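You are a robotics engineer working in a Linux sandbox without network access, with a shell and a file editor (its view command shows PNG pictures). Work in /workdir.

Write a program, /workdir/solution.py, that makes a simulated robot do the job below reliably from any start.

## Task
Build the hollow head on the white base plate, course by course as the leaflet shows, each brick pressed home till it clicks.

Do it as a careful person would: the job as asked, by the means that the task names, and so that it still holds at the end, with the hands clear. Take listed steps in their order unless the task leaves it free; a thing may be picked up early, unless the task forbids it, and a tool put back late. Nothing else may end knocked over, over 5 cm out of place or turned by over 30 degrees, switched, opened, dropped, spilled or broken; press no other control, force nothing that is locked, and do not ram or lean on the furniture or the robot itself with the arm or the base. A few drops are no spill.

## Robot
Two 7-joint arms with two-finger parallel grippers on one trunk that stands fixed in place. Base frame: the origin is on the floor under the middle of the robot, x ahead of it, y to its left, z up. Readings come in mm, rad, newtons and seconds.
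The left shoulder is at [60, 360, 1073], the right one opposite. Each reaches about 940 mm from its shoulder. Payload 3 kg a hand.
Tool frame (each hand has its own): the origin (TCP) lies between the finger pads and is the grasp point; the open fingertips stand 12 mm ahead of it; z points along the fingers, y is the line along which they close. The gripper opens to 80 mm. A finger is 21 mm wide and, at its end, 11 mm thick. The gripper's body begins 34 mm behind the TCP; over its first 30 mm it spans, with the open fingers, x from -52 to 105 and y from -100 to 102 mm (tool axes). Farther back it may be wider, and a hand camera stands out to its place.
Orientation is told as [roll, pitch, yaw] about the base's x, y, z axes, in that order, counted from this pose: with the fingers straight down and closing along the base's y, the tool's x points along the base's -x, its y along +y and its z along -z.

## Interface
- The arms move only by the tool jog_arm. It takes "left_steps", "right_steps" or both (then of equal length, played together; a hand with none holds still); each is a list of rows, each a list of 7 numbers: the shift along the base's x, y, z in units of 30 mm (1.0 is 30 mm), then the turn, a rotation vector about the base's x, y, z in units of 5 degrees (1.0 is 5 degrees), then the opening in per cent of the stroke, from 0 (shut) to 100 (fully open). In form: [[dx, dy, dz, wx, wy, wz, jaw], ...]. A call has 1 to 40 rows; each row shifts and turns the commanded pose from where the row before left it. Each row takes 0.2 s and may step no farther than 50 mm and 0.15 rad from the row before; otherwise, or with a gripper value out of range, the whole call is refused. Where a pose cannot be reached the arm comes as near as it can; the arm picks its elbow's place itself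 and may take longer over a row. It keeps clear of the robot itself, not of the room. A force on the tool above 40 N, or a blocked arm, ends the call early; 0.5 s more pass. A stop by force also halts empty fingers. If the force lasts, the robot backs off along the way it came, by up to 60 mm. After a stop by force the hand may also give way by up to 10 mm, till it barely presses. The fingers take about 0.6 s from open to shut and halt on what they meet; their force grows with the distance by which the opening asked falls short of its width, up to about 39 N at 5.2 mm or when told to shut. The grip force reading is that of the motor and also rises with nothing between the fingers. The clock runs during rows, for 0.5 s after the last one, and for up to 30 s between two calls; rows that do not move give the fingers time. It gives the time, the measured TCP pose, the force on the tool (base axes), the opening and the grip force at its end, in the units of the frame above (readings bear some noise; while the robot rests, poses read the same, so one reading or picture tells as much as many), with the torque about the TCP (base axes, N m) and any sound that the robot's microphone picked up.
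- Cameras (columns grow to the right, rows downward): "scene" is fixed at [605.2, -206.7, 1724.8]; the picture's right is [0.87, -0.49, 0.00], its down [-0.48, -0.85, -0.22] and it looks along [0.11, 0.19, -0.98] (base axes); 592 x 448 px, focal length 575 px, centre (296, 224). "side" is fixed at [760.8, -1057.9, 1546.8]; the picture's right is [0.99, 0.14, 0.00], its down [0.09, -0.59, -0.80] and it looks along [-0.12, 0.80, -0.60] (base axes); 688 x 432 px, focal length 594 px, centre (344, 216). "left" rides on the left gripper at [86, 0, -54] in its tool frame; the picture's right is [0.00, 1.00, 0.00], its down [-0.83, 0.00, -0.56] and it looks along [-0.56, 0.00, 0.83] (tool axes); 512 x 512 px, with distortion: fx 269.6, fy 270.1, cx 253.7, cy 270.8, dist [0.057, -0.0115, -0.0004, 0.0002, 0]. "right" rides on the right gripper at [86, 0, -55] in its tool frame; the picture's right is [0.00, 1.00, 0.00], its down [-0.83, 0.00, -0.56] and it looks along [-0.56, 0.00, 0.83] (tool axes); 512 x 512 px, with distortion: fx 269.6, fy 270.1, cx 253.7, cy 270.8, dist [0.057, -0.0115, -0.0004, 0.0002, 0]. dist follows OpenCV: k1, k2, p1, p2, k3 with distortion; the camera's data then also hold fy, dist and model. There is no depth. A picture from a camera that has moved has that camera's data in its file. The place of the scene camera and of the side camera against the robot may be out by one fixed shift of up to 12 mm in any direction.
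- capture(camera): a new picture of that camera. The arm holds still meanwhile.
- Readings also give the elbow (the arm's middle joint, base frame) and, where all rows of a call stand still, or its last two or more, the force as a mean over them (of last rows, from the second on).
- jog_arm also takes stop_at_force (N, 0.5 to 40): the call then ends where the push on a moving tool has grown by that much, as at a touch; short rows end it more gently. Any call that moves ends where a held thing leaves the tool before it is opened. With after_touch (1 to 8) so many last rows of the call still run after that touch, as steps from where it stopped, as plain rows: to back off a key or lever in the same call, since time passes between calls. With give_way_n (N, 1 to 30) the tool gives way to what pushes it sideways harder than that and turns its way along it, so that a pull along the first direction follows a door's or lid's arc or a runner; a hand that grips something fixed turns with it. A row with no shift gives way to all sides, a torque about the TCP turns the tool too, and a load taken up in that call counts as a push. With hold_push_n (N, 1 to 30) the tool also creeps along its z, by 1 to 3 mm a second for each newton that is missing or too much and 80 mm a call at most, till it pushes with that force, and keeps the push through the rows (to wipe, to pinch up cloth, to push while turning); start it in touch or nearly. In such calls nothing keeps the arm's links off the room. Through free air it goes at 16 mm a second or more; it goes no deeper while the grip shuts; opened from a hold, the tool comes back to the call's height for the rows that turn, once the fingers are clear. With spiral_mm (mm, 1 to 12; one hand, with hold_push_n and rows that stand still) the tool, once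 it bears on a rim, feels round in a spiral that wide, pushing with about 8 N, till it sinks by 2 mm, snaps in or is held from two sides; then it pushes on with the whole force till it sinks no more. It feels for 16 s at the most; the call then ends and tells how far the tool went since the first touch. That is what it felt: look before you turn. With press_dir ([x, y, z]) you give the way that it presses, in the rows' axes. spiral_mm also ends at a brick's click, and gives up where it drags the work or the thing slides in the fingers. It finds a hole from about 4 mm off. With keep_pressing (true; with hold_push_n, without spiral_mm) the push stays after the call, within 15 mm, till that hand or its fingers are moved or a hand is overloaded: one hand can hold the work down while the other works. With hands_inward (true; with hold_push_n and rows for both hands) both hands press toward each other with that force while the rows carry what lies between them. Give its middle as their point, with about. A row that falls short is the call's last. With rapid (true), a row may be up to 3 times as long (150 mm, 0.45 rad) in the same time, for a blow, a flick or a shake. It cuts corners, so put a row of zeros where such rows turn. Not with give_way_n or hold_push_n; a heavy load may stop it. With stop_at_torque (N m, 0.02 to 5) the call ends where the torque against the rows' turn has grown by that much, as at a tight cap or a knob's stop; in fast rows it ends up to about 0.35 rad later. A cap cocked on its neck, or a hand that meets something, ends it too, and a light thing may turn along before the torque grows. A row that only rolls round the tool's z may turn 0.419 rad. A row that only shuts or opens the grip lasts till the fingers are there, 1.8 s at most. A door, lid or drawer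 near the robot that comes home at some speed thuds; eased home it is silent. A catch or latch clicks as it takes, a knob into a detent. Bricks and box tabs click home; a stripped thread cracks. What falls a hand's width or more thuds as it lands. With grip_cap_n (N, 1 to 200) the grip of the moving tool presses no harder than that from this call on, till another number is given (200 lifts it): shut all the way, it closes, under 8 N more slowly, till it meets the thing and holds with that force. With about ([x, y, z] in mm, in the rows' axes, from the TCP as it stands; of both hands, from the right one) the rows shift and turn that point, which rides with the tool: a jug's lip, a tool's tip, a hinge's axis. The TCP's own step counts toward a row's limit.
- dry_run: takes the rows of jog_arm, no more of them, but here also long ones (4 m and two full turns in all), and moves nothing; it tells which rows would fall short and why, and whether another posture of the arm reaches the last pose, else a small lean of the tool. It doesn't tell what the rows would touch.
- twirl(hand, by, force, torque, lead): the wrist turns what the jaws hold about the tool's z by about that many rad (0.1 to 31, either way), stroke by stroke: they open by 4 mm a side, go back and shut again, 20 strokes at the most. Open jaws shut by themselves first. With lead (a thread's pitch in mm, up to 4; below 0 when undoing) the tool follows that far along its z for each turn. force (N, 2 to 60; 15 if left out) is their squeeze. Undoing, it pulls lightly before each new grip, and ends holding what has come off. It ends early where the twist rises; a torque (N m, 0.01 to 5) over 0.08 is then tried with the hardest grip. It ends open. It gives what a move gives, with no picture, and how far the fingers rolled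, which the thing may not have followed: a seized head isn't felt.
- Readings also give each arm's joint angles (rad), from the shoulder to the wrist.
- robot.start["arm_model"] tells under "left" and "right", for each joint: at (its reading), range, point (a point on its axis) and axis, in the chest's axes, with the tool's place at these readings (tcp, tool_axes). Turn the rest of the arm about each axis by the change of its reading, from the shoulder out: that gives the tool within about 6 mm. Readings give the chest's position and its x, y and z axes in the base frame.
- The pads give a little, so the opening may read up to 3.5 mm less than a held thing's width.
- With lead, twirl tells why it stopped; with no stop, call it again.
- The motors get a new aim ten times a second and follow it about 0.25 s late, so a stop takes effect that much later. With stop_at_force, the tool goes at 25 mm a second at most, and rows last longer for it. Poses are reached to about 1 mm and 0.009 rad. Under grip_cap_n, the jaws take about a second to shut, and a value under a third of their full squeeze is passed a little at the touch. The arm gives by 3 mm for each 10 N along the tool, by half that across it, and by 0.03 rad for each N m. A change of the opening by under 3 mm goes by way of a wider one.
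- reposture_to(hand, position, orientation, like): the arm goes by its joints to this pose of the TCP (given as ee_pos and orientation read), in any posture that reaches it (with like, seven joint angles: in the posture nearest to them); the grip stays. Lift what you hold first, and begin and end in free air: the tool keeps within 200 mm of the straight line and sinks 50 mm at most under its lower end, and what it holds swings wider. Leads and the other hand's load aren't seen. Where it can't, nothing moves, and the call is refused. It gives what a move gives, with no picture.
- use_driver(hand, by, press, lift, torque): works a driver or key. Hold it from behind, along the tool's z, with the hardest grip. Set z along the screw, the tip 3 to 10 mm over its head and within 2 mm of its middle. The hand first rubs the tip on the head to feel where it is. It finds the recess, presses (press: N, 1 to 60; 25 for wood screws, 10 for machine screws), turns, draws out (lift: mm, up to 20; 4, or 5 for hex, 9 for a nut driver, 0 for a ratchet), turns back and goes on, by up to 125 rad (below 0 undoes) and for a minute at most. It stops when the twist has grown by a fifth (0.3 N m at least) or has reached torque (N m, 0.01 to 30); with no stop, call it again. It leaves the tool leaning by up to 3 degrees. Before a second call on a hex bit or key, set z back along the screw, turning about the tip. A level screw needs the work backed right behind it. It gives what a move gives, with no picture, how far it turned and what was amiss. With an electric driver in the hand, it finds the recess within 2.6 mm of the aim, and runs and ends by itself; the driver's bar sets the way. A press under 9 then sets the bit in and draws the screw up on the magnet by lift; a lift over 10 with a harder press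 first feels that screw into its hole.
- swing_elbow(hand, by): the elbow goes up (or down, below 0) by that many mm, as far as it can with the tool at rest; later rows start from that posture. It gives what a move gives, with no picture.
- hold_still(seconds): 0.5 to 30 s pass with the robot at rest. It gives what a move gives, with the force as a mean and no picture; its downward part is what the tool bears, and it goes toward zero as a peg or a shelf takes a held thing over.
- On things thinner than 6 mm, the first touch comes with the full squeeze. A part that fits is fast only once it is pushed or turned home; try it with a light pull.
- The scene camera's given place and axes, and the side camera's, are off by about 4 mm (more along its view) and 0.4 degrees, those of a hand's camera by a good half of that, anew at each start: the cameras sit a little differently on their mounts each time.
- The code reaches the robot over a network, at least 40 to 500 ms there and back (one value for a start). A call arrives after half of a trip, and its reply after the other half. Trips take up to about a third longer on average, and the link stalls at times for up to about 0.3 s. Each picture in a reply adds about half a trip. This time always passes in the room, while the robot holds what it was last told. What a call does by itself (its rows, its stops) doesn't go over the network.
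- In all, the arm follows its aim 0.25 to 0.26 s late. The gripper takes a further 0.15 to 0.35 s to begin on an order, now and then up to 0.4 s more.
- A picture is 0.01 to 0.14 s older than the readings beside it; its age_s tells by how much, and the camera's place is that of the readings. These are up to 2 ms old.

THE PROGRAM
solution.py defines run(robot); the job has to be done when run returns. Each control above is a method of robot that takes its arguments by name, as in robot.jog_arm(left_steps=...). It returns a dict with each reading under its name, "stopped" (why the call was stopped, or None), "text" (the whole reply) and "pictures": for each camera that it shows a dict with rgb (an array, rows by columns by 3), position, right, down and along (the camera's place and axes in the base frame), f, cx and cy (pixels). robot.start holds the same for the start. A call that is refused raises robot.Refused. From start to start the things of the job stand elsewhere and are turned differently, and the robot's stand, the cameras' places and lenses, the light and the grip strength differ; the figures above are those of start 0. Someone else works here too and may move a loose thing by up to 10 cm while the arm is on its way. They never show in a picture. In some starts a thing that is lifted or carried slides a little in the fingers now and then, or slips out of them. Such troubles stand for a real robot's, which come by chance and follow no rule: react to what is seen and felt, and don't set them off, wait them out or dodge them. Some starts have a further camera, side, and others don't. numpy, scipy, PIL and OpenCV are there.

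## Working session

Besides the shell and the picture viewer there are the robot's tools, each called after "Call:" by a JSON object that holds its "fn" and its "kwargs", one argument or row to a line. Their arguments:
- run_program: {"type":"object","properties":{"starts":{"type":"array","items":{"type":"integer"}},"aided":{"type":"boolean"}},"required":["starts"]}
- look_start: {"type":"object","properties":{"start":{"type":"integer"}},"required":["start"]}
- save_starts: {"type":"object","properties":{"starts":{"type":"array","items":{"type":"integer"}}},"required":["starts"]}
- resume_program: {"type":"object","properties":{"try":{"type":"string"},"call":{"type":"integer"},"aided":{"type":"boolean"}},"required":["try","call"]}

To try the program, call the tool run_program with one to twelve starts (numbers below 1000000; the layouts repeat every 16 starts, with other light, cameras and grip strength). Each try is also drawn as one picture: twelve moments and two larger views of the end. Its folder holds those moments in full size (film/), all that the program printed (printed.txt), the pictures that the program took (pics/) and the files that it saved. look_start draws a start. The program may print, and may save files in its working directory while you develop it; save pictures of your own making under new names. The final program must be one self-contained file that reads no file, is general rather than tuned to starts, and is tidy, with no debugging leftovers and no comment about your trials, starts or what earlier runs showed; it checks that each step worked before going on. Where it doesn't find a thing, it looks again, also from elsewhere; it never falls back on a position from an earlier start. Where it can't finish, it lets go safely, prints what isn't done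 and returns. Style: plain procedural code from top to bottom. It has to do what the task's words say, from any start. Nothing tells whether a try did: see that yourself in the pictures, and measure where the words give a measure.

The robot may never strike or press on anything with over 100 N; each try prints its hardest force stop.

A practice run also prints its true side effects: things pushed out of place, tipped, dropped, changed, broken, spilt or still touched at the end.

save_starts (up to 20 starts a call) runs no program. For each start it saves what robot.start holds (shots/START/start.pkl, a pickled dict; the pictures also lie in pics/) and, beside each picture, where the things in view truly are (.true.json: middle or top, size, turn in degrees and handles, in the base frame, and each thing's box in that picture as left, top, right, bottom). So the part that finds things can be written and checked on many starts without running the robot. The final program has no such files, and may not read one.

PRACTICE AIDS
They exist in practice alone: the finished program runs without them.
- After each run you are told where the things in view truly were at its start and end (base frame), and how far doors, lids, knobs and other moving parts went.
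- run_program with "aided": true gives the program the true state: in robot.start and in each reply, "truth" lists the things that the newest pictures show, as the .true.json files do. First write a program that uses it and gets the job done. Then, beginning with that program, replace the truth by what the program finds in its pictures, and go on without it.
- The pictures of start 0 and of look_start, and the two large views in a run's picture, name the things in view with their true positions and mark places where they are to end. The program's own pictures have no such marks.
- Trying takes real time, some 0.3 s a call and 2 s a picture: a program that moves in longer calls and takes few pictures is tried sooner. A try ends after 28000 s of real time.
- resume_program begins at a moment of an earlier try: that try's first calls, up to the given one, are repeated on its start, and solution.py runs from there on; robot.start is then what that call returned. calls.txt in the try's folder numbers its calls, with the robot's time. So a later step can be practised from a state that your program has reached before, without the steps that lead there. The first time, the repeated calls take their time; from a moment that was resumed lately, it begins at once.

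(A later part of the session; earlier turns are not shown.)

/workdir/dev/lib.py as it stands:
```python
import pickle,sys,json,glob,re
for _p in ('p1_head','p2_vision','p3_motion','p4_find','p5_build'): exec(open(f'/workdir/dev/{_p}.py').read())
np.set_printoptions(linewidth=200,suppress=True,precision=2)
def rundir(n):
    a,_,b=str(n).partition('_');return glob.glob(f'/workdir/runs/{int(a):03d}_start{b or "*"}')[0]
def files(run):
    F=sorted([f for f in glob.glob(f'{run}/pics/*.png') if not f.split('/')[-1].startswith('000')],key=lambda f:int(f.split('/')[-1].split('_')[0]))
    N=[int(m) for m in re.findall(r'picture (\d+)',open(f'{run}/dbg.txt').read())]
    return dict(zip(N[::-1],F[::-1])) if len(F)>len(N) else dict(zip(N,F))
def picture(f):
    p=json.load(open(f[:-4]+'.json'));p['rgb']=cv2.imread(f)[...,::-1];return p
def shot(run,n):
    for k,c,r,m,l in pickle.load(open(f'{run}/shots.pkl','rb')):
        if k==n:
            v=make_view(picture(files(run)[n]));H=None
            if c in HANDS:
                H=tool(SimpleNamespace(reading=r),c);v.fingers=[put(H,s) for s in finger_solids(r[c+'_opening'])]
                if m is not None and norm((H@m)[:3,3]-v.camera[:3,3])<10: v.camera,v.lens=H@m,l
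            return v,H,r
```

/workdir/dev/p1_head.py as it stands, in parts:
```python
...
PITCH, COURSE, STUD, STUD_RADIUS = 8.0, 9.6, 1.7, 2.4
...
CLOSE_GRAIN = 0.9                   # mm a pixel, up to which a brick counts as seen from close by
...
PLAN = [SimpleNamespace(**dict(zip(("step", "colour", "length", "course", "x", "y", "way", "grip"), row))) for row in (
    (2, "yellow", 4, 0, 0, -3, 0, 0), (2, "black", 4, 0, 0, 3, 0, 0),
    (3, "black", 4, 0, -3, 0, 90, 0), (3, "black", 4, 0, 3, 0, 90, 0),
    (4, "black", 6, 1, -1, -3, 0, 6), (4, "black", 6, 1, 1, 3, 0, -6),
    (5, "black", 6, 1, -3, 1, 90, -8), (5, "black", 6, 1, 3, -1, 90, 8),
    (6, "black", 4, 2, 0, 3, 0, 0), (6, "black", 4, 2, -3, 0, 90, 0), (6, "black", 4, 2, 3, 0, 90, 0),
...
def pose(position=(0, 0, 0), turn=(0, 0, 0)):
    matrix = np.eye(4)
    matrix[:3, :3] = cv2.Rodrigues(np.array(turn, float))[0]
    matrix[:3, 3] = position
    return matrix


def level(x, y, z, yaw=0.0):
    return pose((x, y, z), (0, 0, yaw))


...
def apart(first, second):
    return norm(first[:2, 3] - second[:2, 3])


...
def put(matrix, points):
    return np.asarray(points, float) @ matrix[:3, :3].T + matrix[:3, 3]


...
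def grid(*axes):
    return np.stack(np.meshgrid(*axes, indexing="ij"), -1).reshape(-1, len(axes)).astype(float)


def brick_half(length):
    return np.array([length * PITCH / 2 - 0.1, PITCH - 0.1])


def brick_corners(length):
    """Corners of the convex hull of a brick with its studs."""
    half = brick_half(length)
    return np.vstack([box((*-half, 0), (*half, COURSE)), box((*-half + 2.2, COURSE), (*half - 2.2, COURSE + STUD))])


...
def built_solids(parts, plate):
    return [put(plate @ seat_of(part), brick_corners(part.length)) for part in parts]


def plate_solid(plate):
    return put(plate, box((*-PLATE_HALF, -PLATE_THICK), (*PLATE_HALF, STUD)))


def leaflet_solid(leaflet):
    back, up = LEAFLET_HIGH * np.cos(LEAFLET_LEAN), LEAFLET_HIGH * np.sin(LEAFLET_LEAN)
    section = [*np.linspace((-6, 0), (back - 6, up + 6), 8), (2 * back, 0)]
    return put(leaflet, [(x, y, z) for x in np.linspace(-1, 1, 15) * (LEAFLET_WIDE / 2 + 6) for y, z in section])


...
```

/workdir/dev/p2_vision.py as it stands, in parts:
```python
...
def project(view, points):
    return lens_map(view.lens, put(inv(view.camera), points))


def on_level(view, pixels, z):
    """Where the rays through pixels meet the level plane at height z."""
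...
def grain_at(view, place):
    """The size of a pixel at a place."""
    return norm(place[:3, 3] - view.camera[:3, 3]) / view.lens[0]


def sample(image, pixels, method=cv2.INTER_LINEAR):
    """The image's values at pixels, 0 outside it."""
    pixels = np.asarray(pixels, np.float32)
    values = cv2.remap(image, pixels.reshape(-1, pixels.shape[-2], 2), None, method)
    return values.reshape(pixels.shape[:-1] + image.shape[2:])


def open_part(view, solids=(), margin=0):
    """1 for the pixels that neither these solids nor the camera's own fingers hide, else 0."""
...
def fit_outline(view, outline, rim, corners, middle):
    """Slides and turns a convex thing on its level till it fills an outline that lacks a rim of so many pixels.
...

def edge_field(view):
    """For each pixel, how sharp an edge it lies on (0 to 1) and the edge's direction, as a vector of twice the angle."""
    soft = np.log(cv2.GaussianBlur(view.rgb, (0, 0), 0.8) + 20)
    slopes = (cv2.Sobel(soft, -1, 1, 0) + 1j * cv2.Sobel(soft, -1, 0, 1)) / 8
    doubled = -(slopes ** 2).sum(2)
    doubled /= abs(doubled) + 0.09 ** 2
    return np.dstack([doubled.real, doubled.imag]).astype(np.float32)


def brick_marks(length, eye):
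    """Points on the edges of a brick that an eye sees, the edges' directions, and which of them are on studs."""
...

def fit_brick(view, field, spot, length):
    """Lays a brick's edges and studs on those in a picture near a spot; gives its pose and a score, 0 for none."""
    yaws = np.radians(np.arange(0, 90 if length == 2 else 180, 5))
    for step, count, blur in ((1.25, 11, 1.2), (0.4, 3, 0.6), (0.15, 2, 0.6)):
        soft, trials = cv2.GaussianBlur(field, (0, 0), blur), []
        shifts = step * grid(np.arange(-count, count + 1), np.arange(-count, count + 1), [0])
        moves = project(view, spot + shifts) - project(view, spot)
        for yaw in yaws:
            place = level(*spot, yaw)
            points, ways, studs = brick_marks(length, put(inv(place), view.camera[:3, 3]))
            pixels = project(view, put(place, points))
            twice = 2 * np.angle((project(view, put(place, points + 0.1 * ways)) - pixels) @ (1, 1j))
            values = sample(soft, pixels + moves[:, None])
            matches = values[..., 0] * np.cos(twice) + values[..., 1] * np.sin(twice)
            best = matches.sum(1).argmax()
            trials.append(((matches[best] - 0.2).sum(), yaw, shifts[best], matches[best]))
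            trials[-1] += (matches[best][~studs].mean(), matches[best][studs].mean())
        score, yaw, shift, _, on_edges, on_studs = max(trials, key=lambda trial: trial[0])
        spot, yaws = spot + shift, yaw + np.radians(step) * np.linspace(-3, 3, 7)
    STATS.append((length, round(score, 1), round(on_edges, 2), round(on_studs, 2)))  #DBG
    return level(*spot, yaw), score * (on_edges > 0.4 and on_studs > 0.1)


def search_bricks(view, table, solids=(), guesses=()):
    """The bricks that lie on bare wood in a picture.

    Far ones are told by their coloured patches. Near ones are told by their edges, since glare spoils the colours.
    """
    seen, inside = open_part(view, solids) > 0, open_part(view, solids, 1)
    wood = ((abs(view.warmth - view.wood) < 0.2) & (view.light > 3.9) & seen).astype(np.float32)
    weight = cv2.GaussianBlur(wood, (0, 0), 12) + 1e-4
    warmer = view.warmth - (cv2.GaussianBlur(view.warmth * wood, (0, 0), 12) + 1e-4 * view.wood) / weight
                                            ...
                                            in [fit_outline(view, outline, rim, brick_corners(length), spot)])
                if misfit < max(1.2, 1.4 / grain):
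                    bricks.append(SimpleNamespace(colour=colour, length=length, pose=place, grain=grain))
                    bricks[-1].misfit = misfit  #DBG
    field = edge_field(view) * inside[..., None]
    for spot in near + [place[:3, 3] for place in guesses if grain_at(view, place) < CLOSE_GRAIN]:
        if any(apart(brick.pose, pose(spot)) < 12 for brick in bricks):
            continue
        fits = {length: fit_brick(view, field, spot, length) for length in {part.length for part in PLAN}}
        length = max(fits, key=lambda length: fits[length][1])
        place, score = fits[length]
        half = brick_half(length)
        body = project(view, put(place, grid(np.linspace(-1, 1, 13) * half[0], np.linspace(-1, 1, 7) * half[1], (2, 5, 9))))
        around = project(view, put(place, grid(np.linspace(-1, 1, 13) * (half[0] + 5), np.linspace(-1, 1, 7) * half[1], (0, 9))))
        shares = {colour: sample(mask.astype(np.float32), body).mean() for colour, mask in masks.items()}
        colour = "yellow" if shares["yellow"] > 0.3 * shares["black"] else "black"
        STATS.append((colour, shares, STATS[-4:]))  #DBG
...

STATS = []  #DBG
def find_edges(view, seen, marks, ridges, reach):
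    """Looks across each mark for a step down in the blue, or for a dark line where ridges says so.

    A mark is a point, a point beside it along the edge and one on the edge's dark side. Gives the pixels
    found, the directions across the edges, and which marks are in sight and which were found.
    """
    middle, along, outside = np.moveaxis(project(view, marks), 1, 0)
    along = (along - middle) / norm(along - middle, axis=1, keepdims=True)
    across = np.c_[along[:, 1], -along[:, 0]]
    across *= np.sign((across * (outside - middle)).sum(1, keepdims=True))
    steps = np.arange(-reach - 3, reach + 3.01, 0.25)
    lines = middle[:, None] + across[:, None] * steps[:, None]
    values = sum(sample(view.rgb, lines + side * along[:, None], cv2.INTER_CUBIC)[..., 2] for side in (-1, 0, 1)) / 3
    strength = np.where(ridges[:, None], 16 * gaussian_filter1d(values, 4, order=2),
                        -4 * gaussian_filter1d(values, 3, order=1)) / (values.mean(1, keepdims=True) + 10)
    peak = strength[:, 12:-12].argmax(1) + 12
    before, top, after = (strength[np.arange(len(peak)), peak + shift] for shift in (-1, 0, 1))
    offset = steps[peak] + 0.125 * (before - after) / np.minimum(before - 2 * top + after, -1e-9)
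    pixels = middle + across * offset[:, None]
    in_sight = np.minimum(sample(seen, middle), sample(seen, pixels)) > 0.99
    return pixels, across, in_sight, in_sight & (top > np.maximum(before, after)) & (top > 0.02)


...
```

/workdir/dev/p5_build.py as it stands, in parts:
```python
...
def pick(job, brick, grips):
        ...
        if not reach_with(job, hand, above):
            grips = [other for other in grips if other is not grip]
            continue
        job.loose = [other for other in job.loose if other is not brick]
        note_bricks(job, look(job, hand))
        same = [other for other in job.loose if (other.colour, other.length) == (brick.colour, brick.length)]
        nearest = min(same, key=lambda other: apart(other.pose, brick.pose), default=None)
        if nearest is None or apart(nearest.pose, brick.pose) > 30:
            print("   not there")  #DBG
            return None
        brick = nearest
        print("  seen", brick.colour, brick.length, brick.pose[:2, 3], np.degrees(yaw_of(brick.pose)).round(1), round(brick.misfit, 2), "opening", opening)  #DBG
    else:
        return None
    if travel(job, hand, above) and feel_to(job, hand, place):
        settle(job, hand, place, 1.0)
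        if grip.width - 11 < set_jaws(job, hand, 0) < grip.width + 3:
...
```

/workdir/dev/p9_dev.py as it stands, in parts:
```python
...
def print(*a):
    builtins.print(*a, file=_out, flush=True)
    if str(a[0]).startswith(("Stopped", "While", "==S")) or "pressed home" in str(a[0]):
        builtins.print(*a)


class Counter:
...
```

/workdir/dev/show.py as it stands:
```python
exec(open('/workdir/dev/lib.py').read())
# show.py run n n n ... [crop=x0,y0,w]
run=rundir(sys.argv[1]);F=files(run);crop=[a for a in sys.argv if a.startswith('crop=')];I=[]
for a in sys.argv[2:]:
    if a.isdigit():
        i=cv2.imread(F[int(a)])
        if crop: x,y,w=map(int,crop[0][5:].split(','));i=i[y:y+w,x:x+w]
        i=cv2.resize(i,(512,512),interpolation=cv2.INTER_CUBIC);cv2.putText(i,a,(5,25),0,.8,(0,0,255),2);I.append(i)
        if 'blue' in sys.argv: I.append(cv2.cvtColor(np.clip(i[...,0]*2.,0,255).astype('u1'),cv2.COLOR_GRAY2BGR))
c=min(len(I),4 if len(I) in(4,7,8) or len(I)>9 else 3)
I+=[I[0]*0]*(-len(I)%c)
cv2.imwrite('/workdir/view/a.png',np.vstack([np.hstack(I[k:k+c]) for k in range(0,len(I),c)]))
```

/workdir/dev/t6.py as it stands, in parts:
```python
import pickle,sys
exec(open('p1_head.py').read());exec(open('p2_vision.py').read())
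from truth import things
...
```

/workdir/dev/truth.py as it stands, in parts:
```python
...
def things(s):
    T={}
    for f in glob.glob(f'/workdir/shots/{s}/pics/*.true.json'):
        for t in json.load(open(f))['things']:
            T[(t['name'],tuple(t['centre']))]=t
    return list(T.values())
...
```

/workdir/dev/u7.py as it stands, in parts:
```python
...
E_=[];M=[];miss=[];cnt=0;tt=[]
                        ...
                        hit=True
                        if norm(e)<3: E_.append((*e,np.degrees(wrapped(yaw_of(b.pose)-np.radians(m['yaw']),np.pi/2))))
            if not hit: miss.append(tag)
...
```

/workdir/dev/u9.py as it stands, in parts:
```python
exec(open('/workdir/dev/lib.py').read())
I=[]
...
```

```bash
cd /workdir/dev; python3 - <<'E'
s=open('p2_vision.py').read()
a=s.index('def fit_brick');b=s.index('def search_bricks')
new='''def match_brick(view, field, length, places, step, count):
    """The best fit of a brick's edges and studs to a picture, with shifts of up to count steps from some poses."""
    soft, trials = cv2.GaussianBlur(field, (0, 0), max(step, 0.6)), []
    shifts = step * grid(np.arange(-count, count + 1), np.arange(-count, count + 1), [0])
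    moves = (project(view, places[0][:3, 3] + shifts) - project(view, places[0][:3, 3])).astype(np.float32)
    for place in places:
        points, ways, studs = brick_marks(length, put(inv(place), view.camera[:3, 3]))
        pixels = project(view, put(place, points))
        twice = 2 * np.angle((project(view, put(place, points + 0.1 * ways)) - pixels) @ (1, 1j))
        values = sample(soft, pixels.astype(np.float32) + moves[:, None])
        matches = np.einsum("ijk,kj->ij", values, np.float32([np.cos(twice), np.sin(twice)]))
        scores = (matches - np.where(studs, 0.07, 0.25)) @ np.where(studs, 2.0, 1.0)
        best = scores.argmax()
        trials.append(SimpleNamespace(pose=pose(shifts[best]) @ place, length=length, score=scores[best],
                                      edges=matches[best, ~studs].mean(), studs=matches[best, studs].mean()))
    return max(trials, key=lambda trial: trial.score)


def fit_brick(view, field, spot):
    """The upright brick that shows best near a spot, or None."""
    def turned(place, degrees):
        return [place @ level(0, 0, 0, yaw) for yaw in np.radians(degrees)]

    rough = match_brick(view, field, 3, turned(pose(spot), np.arange(0, 180, 6)), 1.25, 10)
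    if rough.score < 0:
        return None
    fits = []
    for length in sorted({part.length for part in PLAN}):
        places = [place @ pose((along * PITCH / 2, across * PITCH / 2, 0))
                  for place, sides, ends in zip(turned(rough.pose, (0, 90)), ((0,), (-1, 1)), (3, 2))
                  for across in sides for along in range(-abs(length - ends) - 2, abs(length - ends) + 3, 2)]
        fit = match_brick(view, field, length, places, 0.6, 3)
        fits.append(match_brick(view, field, length, turned(fit.pose, np.arange(-5, 6)), 0.4, 3))
    fit = max(fits, key=lambda fit: fit.score)
    fit = match_brick(view, field, fit.length, turned(fit.pose, np.linspace(-1, 1, 5)), 0.15, 2)
    STATS.append(sorted([(f.length, round(f.score, 1), round(f.edges, 2), round(f.studs, 2)) for f in fits], key=lambda x: -x[1]))  #DBG
    return fit if fit.edges > 0.33 and fit.studs > 0.08 else None


'''
s=s[:a]+new+s[b:]
a=s.index('        fits = {length: fit_brick');b=s.index('STATS = []')
s=s[:a]+'''        fit = fit_brick(view, field, spot)
        if fit is None or any(apart(brick.pose, fit.pose) < 12 for brick in bricks):
            continue
        body = grid(np.linspace(-1, 1, 13), np.linspace(-1, 1, 7), (0.2, 0.5, 1)) * (*brick_half(fit.length), COURSE)
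        shares = {colour: sample(np.float32(mask), project(view, put(fit.pose, body))).mean() for colour, mask in masks.items()}
        colour = "yellow" if shares["yellow"] > 0.3 * shares["black"] else "black"
        whole = sample(inside, project(view, put(fit.pose, body + np.sign(body) * (4, 2, 0)))).all()
        if whole and fit.length in lengths[colour]:
            bricks.append(SimpleNamespace(colour=colour, length=fit.length, pose=fit.pose, grain=grain_at(view, pose(spot))))
            bricks[-1].misfit, bricks[-1].stats = fit.score, (colour, shares, STATS[-1])  #DBG
    return bricks


'''+s[b:]
open('p2_vision.py','w').write(s)
s=open('u7.py').read()
s=s.replace("if norm(e)<3: E_","if 1.5<norm(e)<8: print('far',tag,e,b.colour,b.length,b.stats[2])\n                        if norm(e)<3: E_")
open('u7.py','w').write(s)
E
time python3 u7.py 20 | sed 's/np.float..//g'
```

```text
far 20_5:49 [-1.7  -0.35] black 4 [(4, (34.3), (0.62), (0.21)), (3, (25.4), (0.5), (0.25)), (6, (23.4), (0.37), (0.17)), (2, (19.8), (0.45), (0.28))]
far 20_5:73 [-2.03  0.02] black 4 [(4, (32.6), (0.59), (0.21)), (3, (27.2), (0.5), (0.28)), (6, (25.6), (0.44), (0.15)), (2, (21.1), (0.46), (0.33))]
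far 20_5:122 [-1.56 -0.22] black 6 [(6, (51.6), (0.7), (0.2)), (4, (29.8), (0.64), (0.15)), (3, (24.6), (0.63), (0.16)), (2, (17.9), (0.56), (0.18))]
far 20_5:147 [-2.25 -0.25] black 6 [(6, (51.5), (0.62), (0.25)), (4, (40.7), (0.55), (0.32)), (3, (31.4), (0.49), (0.34)), (2, (22.4), (0.46), (0.36))]
far 20_5:209 [-1.5  -0.29] black 4 [(4, (33.7), (0.72), (0.15)), (6, (28.4), (0.48), (0.15)), (3, (25.0), (0.53), (0.23)), (2, (18.2), (0.48), (0.26))]
far 20_5:379 [-1.9   0.47] black 4 [(4, (50.4), (0.62), (0.38)), (6, (48.0), (0.46), (0.3)), (3, (40.8), (0.59), (0.41)), (2, (25.3), (0.44), (0.43))]
far 20_12:54 [-7.73  0.29] black 6 [(6, (30.9), (0.46), (0.18)), (4, (30.8), (0.61), (0.18)), (3, (24.1), (0.49), (0.25)), (2, (17.3), (0.49), (0.23))]
far 20_12:84 [-1.64  0.47] black 4 [(4, (30.0), (0.63), (0.16)), (3, (23.5), (0.51), (0.22)), (6, (20.6), (0.36), (0.16)), (2, (17.9), (0.48), (0.25))]
far 20_12:142 [-3.38 -0.16] black 6 [(6, (42.8), (0.59), (0.2)), (4, (36.8), (0.55), (0.28)), (3, (26.5), (0.51), (0.27)), (2, (18.1), (0.39), (0.33))]
far 20_12:163 [-3.51  0.29] black 6 [(6, (39.6), (0.56), (0.19)), (4, (34.0), (0.48), (0.29)), (3, (30.1), (0.43), (0.37)), (2, (22.8), (0.44), (0.39))]
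WRONG 20_12:363 yellow 3 yellow two-by-two brick ('yellow', {'black': (0.0), 'yellow': (0.72118247)}, [(3, (19.9), (0.43), (0.23)), (2, (18.9), (0.53), (0.23)), (4, (13.7), (0.33), (0.17)), (6, (6.1), (0.26), (0.11))]) 0.57
far 20_12:363 [-3.56 -0.54] yellow 3 [(3, (19.9), (0.43), (0.23)), (2, (18.9), (0.53), (0.23)), (4, (13.7), (0.33), (0.17)), (6, (6.1), (0.26), (0.11))]
far 20_12:433 [-1.85 -0.67] black 4 [(4, (39.9), (0.69), (0.23)), (6, (30.7), (0.51), (0.15)), (3, (28.8), (0.55), (0.27)), (2, (19.3), (0.53), (0.24))]
far 20_12:491 [-1.88 -0.74] black 4 [(4, (37.3), (0.67), (0.21)), (6, (31.6), (0.48), (0.17)), (3, (26.8), (0.51), (0.27)), (2, (21.5), (0.52), (0.29))]
far 20_3:134 [-1.92 -0.34] black 6 [(6, (57.6), (0.65), (0.27)), (4, (44.1), (0.54), (0.36)), (3, (35.4), (0.48), (0.41)), (2, (24.3), (0.43), (0.43))]
far 20_3:184 [-2.22 -0.24] black 6 [(6, (57.4), (0.61), (0.29)), (4, (39.4), (0.49), (0.34)), (3, (31.9), (0.43), (0.4)), (2, (22.7), (0.43), (0.4))]
far 20_3:206 [-6.31  0.96] black 6 [(6, (25.8), (0.38), (0.17)), (2, (17.5), (0.35), (0.35)), (4, (17.4), (0.34), (0.19)), (3, (13.2), (0.33), (0.2))]
WRONG 20_3:368 yellow 3 yellow two-by-two brick ('yellow', {'black': (0.0), 'yellow': (0.76314247)}, [(3, (22.7), (0.42), (0.27)), (2, (20.5), (0.57), (0.23)), (4, (16.2), (0.31), (0.2)), (6, (8.5), (0.25), (0.13))]) 0.62
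far 20_3:368 [-2.81 -0.28] yellow 3 [(3, (22.7), (0.42), (0.27)), (2, (20.5), (0.57), (0.23)), (4, (16.2), (0.31), (0.2)), (6, (8.5), (0.25), (0.13))]
far 20_14:153 [-2.61 -0.14] black 6 [(6, (51.7), (0.6), (0.25)), (4, (36.2), (0.48), (0.31)), (3, (30.0), (0.44), (0.36)), (2, (20.3), (0.4), (0.37))]
far 20_14:249 [-1.54  0.18] black 4 [(4, (42.3), (0.67), (0.27)), (6, (32.4), (0.5), (0.17)), (3, (30.5), (0.55), (0.29)), (2, (21.9), (0.52), (0.3))]
187 err [-0.8  -0.11 -0.07] [0.97 0.38 0.71] miss ['20_12:140', '20_12:402', '20_12:572', '20_3:217', '20_14:414'] time 0.8913559142281028 2.571093797683716
edges [(0.37, 0.33, 0.85, 0.63, 0.0, 'yellow', '20_12:563', 0.57), (0.38, 0.17, 0.68, 0.0, 0.5, 'black', '20_3:206', 0.67), (0.38, 0.28, 0.98, 0.71, 0.0, 'yellow', '20_12:593', 0.57), (0.41, 0.25, 0.95, 0.79, 0.0, 'yellow', '20_5:411', 0.58), (0.41, 0.33, 0.89, 0.65, 0.0, 'yellow', '20_12:586', 0.57)]
studs [(0.72, 0.15, 0.84, 0.0, 0.74, 'black', '20_5:209', 0.58), (0.63, 0.16, 0.78, 0.0, 0.64, 'black', '20_12:84', 0.58), (0.69, 0.16, 0.71, 0.0, 0.75, 'black', '20_3:219', 0.61), (0.68, 0.17, 0.65, 0.0, 0.7, 'black', '20_12:243', 0.58), (0.43, 0.17, 0.92, 0.0, 0.55, 'black', '20_12:314', 0.58)]
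second [(0.46, 0.18, 1.0, 0.0, 0.48, 'black', '20_12:54', 0.54), (0.61, 0.33, 1.0, 0.99, 0.0, 'yellow', '20_14:327', 0.57), (0.62, 0.41, 1.0, 0.8, 0.0, 'yellow', '20_14:327', 0.67), (0.44, 0.37, 0.99, 0.97, 0.0, 'yellow', '20_5:49', 0.78), (0.56, 0.24, 0.99, 0.0, 0.72, 'black', '20_12:105', 0.57)]
yellow [(0.58, 0.48, 0.83, 0.38, 0.16, 'yellow', '20_12:588', 0.58), (0.55, 0.5, 0.85, 0.39, 0.16, 'yellow', '20_12:574', 0.59), (0.58, 0.41, 0.81, 0.41, 0.13, 'yellow', '20_12:581', 0.59)]
black [(0.46, 0.18, 1.0, 0.0, 0.48, 'black', '20_12:54', 0.54), (0.62, 0.26, 0.94, 0.0, 0.49, 'black', '20_14:205', 0.82), (0.38, 0.17, 0.68, 0.0, 0.5, 'black', '20_3:206', 0.67)]
real	1m35.321s
user	1m34.270s
sys	0m1.027s
```

```bash
cd /workdir/dev; cp p2_vision.py old/p2_match.py; cp u7.py old/u7_match.py; python3 - <<'E'
s=open('p2_vision.py').read()
a=s.index('def edge_field');b=s.index('def find_edges')
new='''def blobs_of(mask, size):
    """The solid patches of a mask, with gaps and lines under this size left out."""
    disc = cv2.getStructuringElement(cv2.MORPH_ELLIPSE if size > 3 else cv2.MORPH_RECT, (size, size))
    mask = binary_fill_holes(cv2.morphologyEx(mask.astype(np.uint8), cv2.MORPH_CLOSE, disc))
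    mask = cv2.morphologyEx(mask.astype(np.uint8), cv2.MORPH_OPEN, np.ones((min(size, 5), min(size, 5))))
    count, labels, stats, _ = cv2.connectedComponentsWithStats(mask)
    return [labels == label for label in range(1, count) if 25 < stats[label, cv2.CC_STAT_AREA] < 30000]


def sharp_edges(view):
    soft = np.log(cv2.GaussianBlur(view.rgb, (0, 0), 0.8) + 20)
    slopes = [(125 * cv2.Sobel(soft, -1, *way)).astype(np.int16) for way in ((1, 0), (0, 1))]
    return cv2.Canny(*slopes, LOW, HIGH, L2gradient=True) > 0


def search_bricks(view, table, solids=()):
    """The bricks that lie on bare wood in a picture.

    From close by, their sharp edges show them best, since glare and mirrored wood spoil their colours.
    """
    seen, inside = open_part(view, solids) > 0, open_part(view, solids, 1) > 0
    wood = ((abs(view.warmth - view.wood) < 0.2) & (view.light > 3.9) & seen).astype(np.float32)
    weight = cv2.GaussianBlur(wood, (0, 0), 12) + 1e-4
    warmer = view.warmth - (cv2.GaussianBlur(view.warmth * wood, (0, 0), 12) + 1e-4 * view.wood) / weight
    lighter = view.light - (cv2.GaussianBlur(view.light * wood, (0, 0), 12) + 1e-4 * 5) / weight
    bare = (abs(view.warmth - view.wood) < 0.14) & (view.light > np.average(view.light, weights=wood + 1e-9) - 0.9)
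    black = (warmer < -0.25) | ((lighter < -0.85) & (warmer < 0.25))
    yellow = (warmer > 0.27) & (lighter > -1.1)
    edged = sharp_edges(view) | (cv2.erode((yellow | (warmer < -0.25)).astype(np.uint8), np.ones((3, 3))) > 0)
    bricks = []
    for mask, size, rim, coarsest in ((edged, SIZE, 0, CLOSE_GRAIN), (edged, 3, 0, CLOSE_GRAIN), (black, 3, 1.5, 2.6), (yellow, 3, 0.4, 2.6)):
        for blob in blobs_of(mask & seen, size):
            outline = cv2.convexHull(cv2.findNonZero(blob.astype(np.uint8)))[:, 0].astype(np.float32)
            middle, sides, _ = cv2.minAreaRect(on_level(view, outline, table + COURSE / 2)[:, :2].astype(np.float32))
            spot = pose((*middle, table))
            inner, outer = (cv2.dilate(blob.astype(np.uint8), np.ones((wide, wide))) for wide in (5, 11))
            grain = grain_at(view, spot)
            if (min(sides) < 9 or max(sides) > 90 or grain > coarsest or not inside[blob].all()
                    or bare[outer > inner].mean() < 0.6 or blob.sum() < 0.75 * cv2.contourArea(outline)
                    or any(apart(brick.pose, spot) < 14 for brick in bricks)):
                if VERB and grain < .7 and abs(outline.mean(0) - 260).max() < 50: print("reject", size, rim, sides, inside[blob].all(), bare[outer > inner].mean(), blob.sum() / cv2.contourArea(outline))  #DBG
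                continue
            colour = "yellow" if yellow[blob].mean() > 0.4 * black[blob].mean() else "black"
            fits = {length: fit_outline(view, outline, rim, brick_corners(length), spot[:3, 3])
                    for length in {part.length for part in PLAN if part.colour == colour}}
            length = min(fits, key=lambda length: fits[length][1])
            place, misfit = fits[length]
            if VERB and grain < .7: print("fit", size, rim, colour, length, misfit)  #DBG
            if misfit < max(1.2, 1.0 / grain):
                bricks.append(SimpleNamespace(colour=colour, length=length, pose=place, grain=grain))
                bricks[-1].misfit, bricks[-1].kind = misfit, (size, rim)  #DBG
    return bricks


LOW, HIGH, SIZE = 75, 120, 9
VERB = 0  #DBG
'''
open('p2_vision.py','w').write(s[:a]+new+s[b:])
E
cat > u7.py <<'E'
exec(open('/workdir/dev/lib.py').read())
from truth import things
from collections import Counter
for a in sys.argv:
    if '=' in a: exec(a)
E_=[];M=[];miss=[];cnt=Counter()
for rn in [a for a in sys.argv[1:] if a[0].isdigit()]:
  rn,_,only=rn.partition(':')
  for run in ([rundir(rn)] if '_' in rn else glob.glob(f'/workdir/runs/{int(rn):03d}_*')):
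    T=things(int(run.split('start')[1])%16)
    L=open(run+'/dbg.txt').read().split('\n')
    for i,l in enumerate(L[:-1]):
        if l.startswith('== part'): st=pickle.load(open(f'{run}/state{l.split()[2]}.pkl','rb'))
        if 'picture' in l and ('seen' in L[i+1] or 'not there' in L[i+1]):
            n=int(l.split()[1])
            if only and n!=int(only): continue
            view,H,r=shot(run,n);tag=f"{run.split('/')[-1].replace('_start','_').lstrip('0')}:{n}"
            solids=[plate_solid(st['plate']),leaflet_solid(st['leaflet'])]+built_solids(st['built'],st['plate'])
            under=H[:3,3]-H[:3,2]*60;B=search_bricks(view,740,solids);hit=False
            for b in B:
                m=min(T,key=lambda t:norm(t['centre'][:2]-b.pose[:2,3]));e=(b.pose[:2,3]-m['centre'][:2])@H[:2,:2]
                if b.grain<.9:
                    cnt[b.kind]+=1
                    if norm(e)<8 and (m['size'][0]!=8*b.length or b.colour not in m['name']): print('WRONG',tag,b.colour,b.length,m['name'],b.kind,round(b.misfit,2),round(b.grain,2))
                    if norm(b.pose[:2,3]-under[:2])<25:
                        hit=True;M.append((round(float(b.misfit),2),tag,b.kind))
                        if norm(e)<3: E_.append(e)
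            if not hit: miss.append(tag)
print(dict(cnt),'err',np.mean(E_,0),np.std(E_,0),'miss',miss);print(np.median([m[0] for m in M]),sorted(M)[-6:],[m for m in M if m[2]!=(SIZE,0)])
E
python3 u7.py 20 & python3 u7.py 20 LOW=60 SIZE=7; wait
```

```text
{(9, 0): 176, (3, 0): 6, (3, 1.5): 4, (3, 0.4): 10} err [-0.25  0.02] [0.47 0.44] miss ['20_12:140', '20_12:600', '20_3:217', '20_14:414']
0.43 [(1.4, '20_12:581', (9, 0)), (1.41, '20_12:563', (3, 0.4)), (1.57, '20_12:588', (9, 0)), (1.58, '20_12:163', (9, 0)), (1.67, '20_12:572', (9, 0)), (1.74, '20_12:579', (9, 0))] [(1.41, '20_12:563', (3, 0.4)), (1.11, '20_12:586', (3, 0.4)), (1.03, '20_12:593', (3, 0.4)), (0.25, '20_3:219', (3, 0))]
{(7, 0): 174, (3, 0): 7, (3, 1.5): 4, (3, 0.4): 10} err [-0.25  0.01] [0.47 0.44] miss ['20_12:140', '20_12:600', '20_3:217', '20_14:414']
0.43 [(1.35, '20_3:506', (7, 0)), (1.37, '20_12:595', (7, 0)), (1.38, '20_3:291', (7, 0)), (1.41, '20_12:563', (3, 0.4)), (1.43, '20_12:574', (7, 0)), (1.59, '20_12:163', (7, 0))] [(1.41, '20_12:563', (3, 0.4)), (1.16, '20_12:572', (3, 0.4)), (1.11, '20_12:586', (3, 0.4)), (1.03, '20_12:593', (3, 0.4)), (1.09, '20_3:206', (3, 0)), (0.25, '20_3:219', (3, 0)), (0.49, '20_14:304', (3, 0))]
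```

```bash
cd /workdir/dev; python3 u7.py 20_14:414 20_12:600 20_12:163 VERB=1 2>&1 | head -30; grep -A3 "picture 414" ../runs/020_start14/dbg.txt; python3 show.py 20_14 414 337 339
```

```text
fit 9 0 black 4 0.8398627968460624
fit 9 0 yellow 2 1.9177401944347194
reject 3 0 (29.39299774169922, 15.841941833496094) True 0.6175438596491228 0.7381351200446677
reject 3 0 (13.226266860961914, 5.295094966888428) True 0.4490566037735849 0.931899641577061
fit 3 0.4 yellow 2 3.4388051272566367
reject 3 0.4 (14.416999816894531, 4.664721488952637) True 0.49264705882352944 0.9666666666666667
fit 9 0 black 6 1.584207321367915
reject 3 0 (16.63028907775879, 54.132057189941406) True 0.9386666666666666 1.010989010989011
reject 3 1.5 (15.023662567138672, 52.459346771240234) True 0.8553719008264463 0.969265938531877
{(9, 0): 4} err [-1.47  1.2 ] [0. 0.] miss ['20_14:414', '20_12:600']
1.58 [(1.58, '20_12:163', (9, 0))] []
  picture 414 right
  seen black 4 [590.9  152.58] 107.3 0.42 opening 50.0
   settled 1 [ 0.5   0.08 -0.57] [-0.71  2.29 -0.52]
  gripped 30.9 22.3 [  9.21   0.07 -16.87]
```

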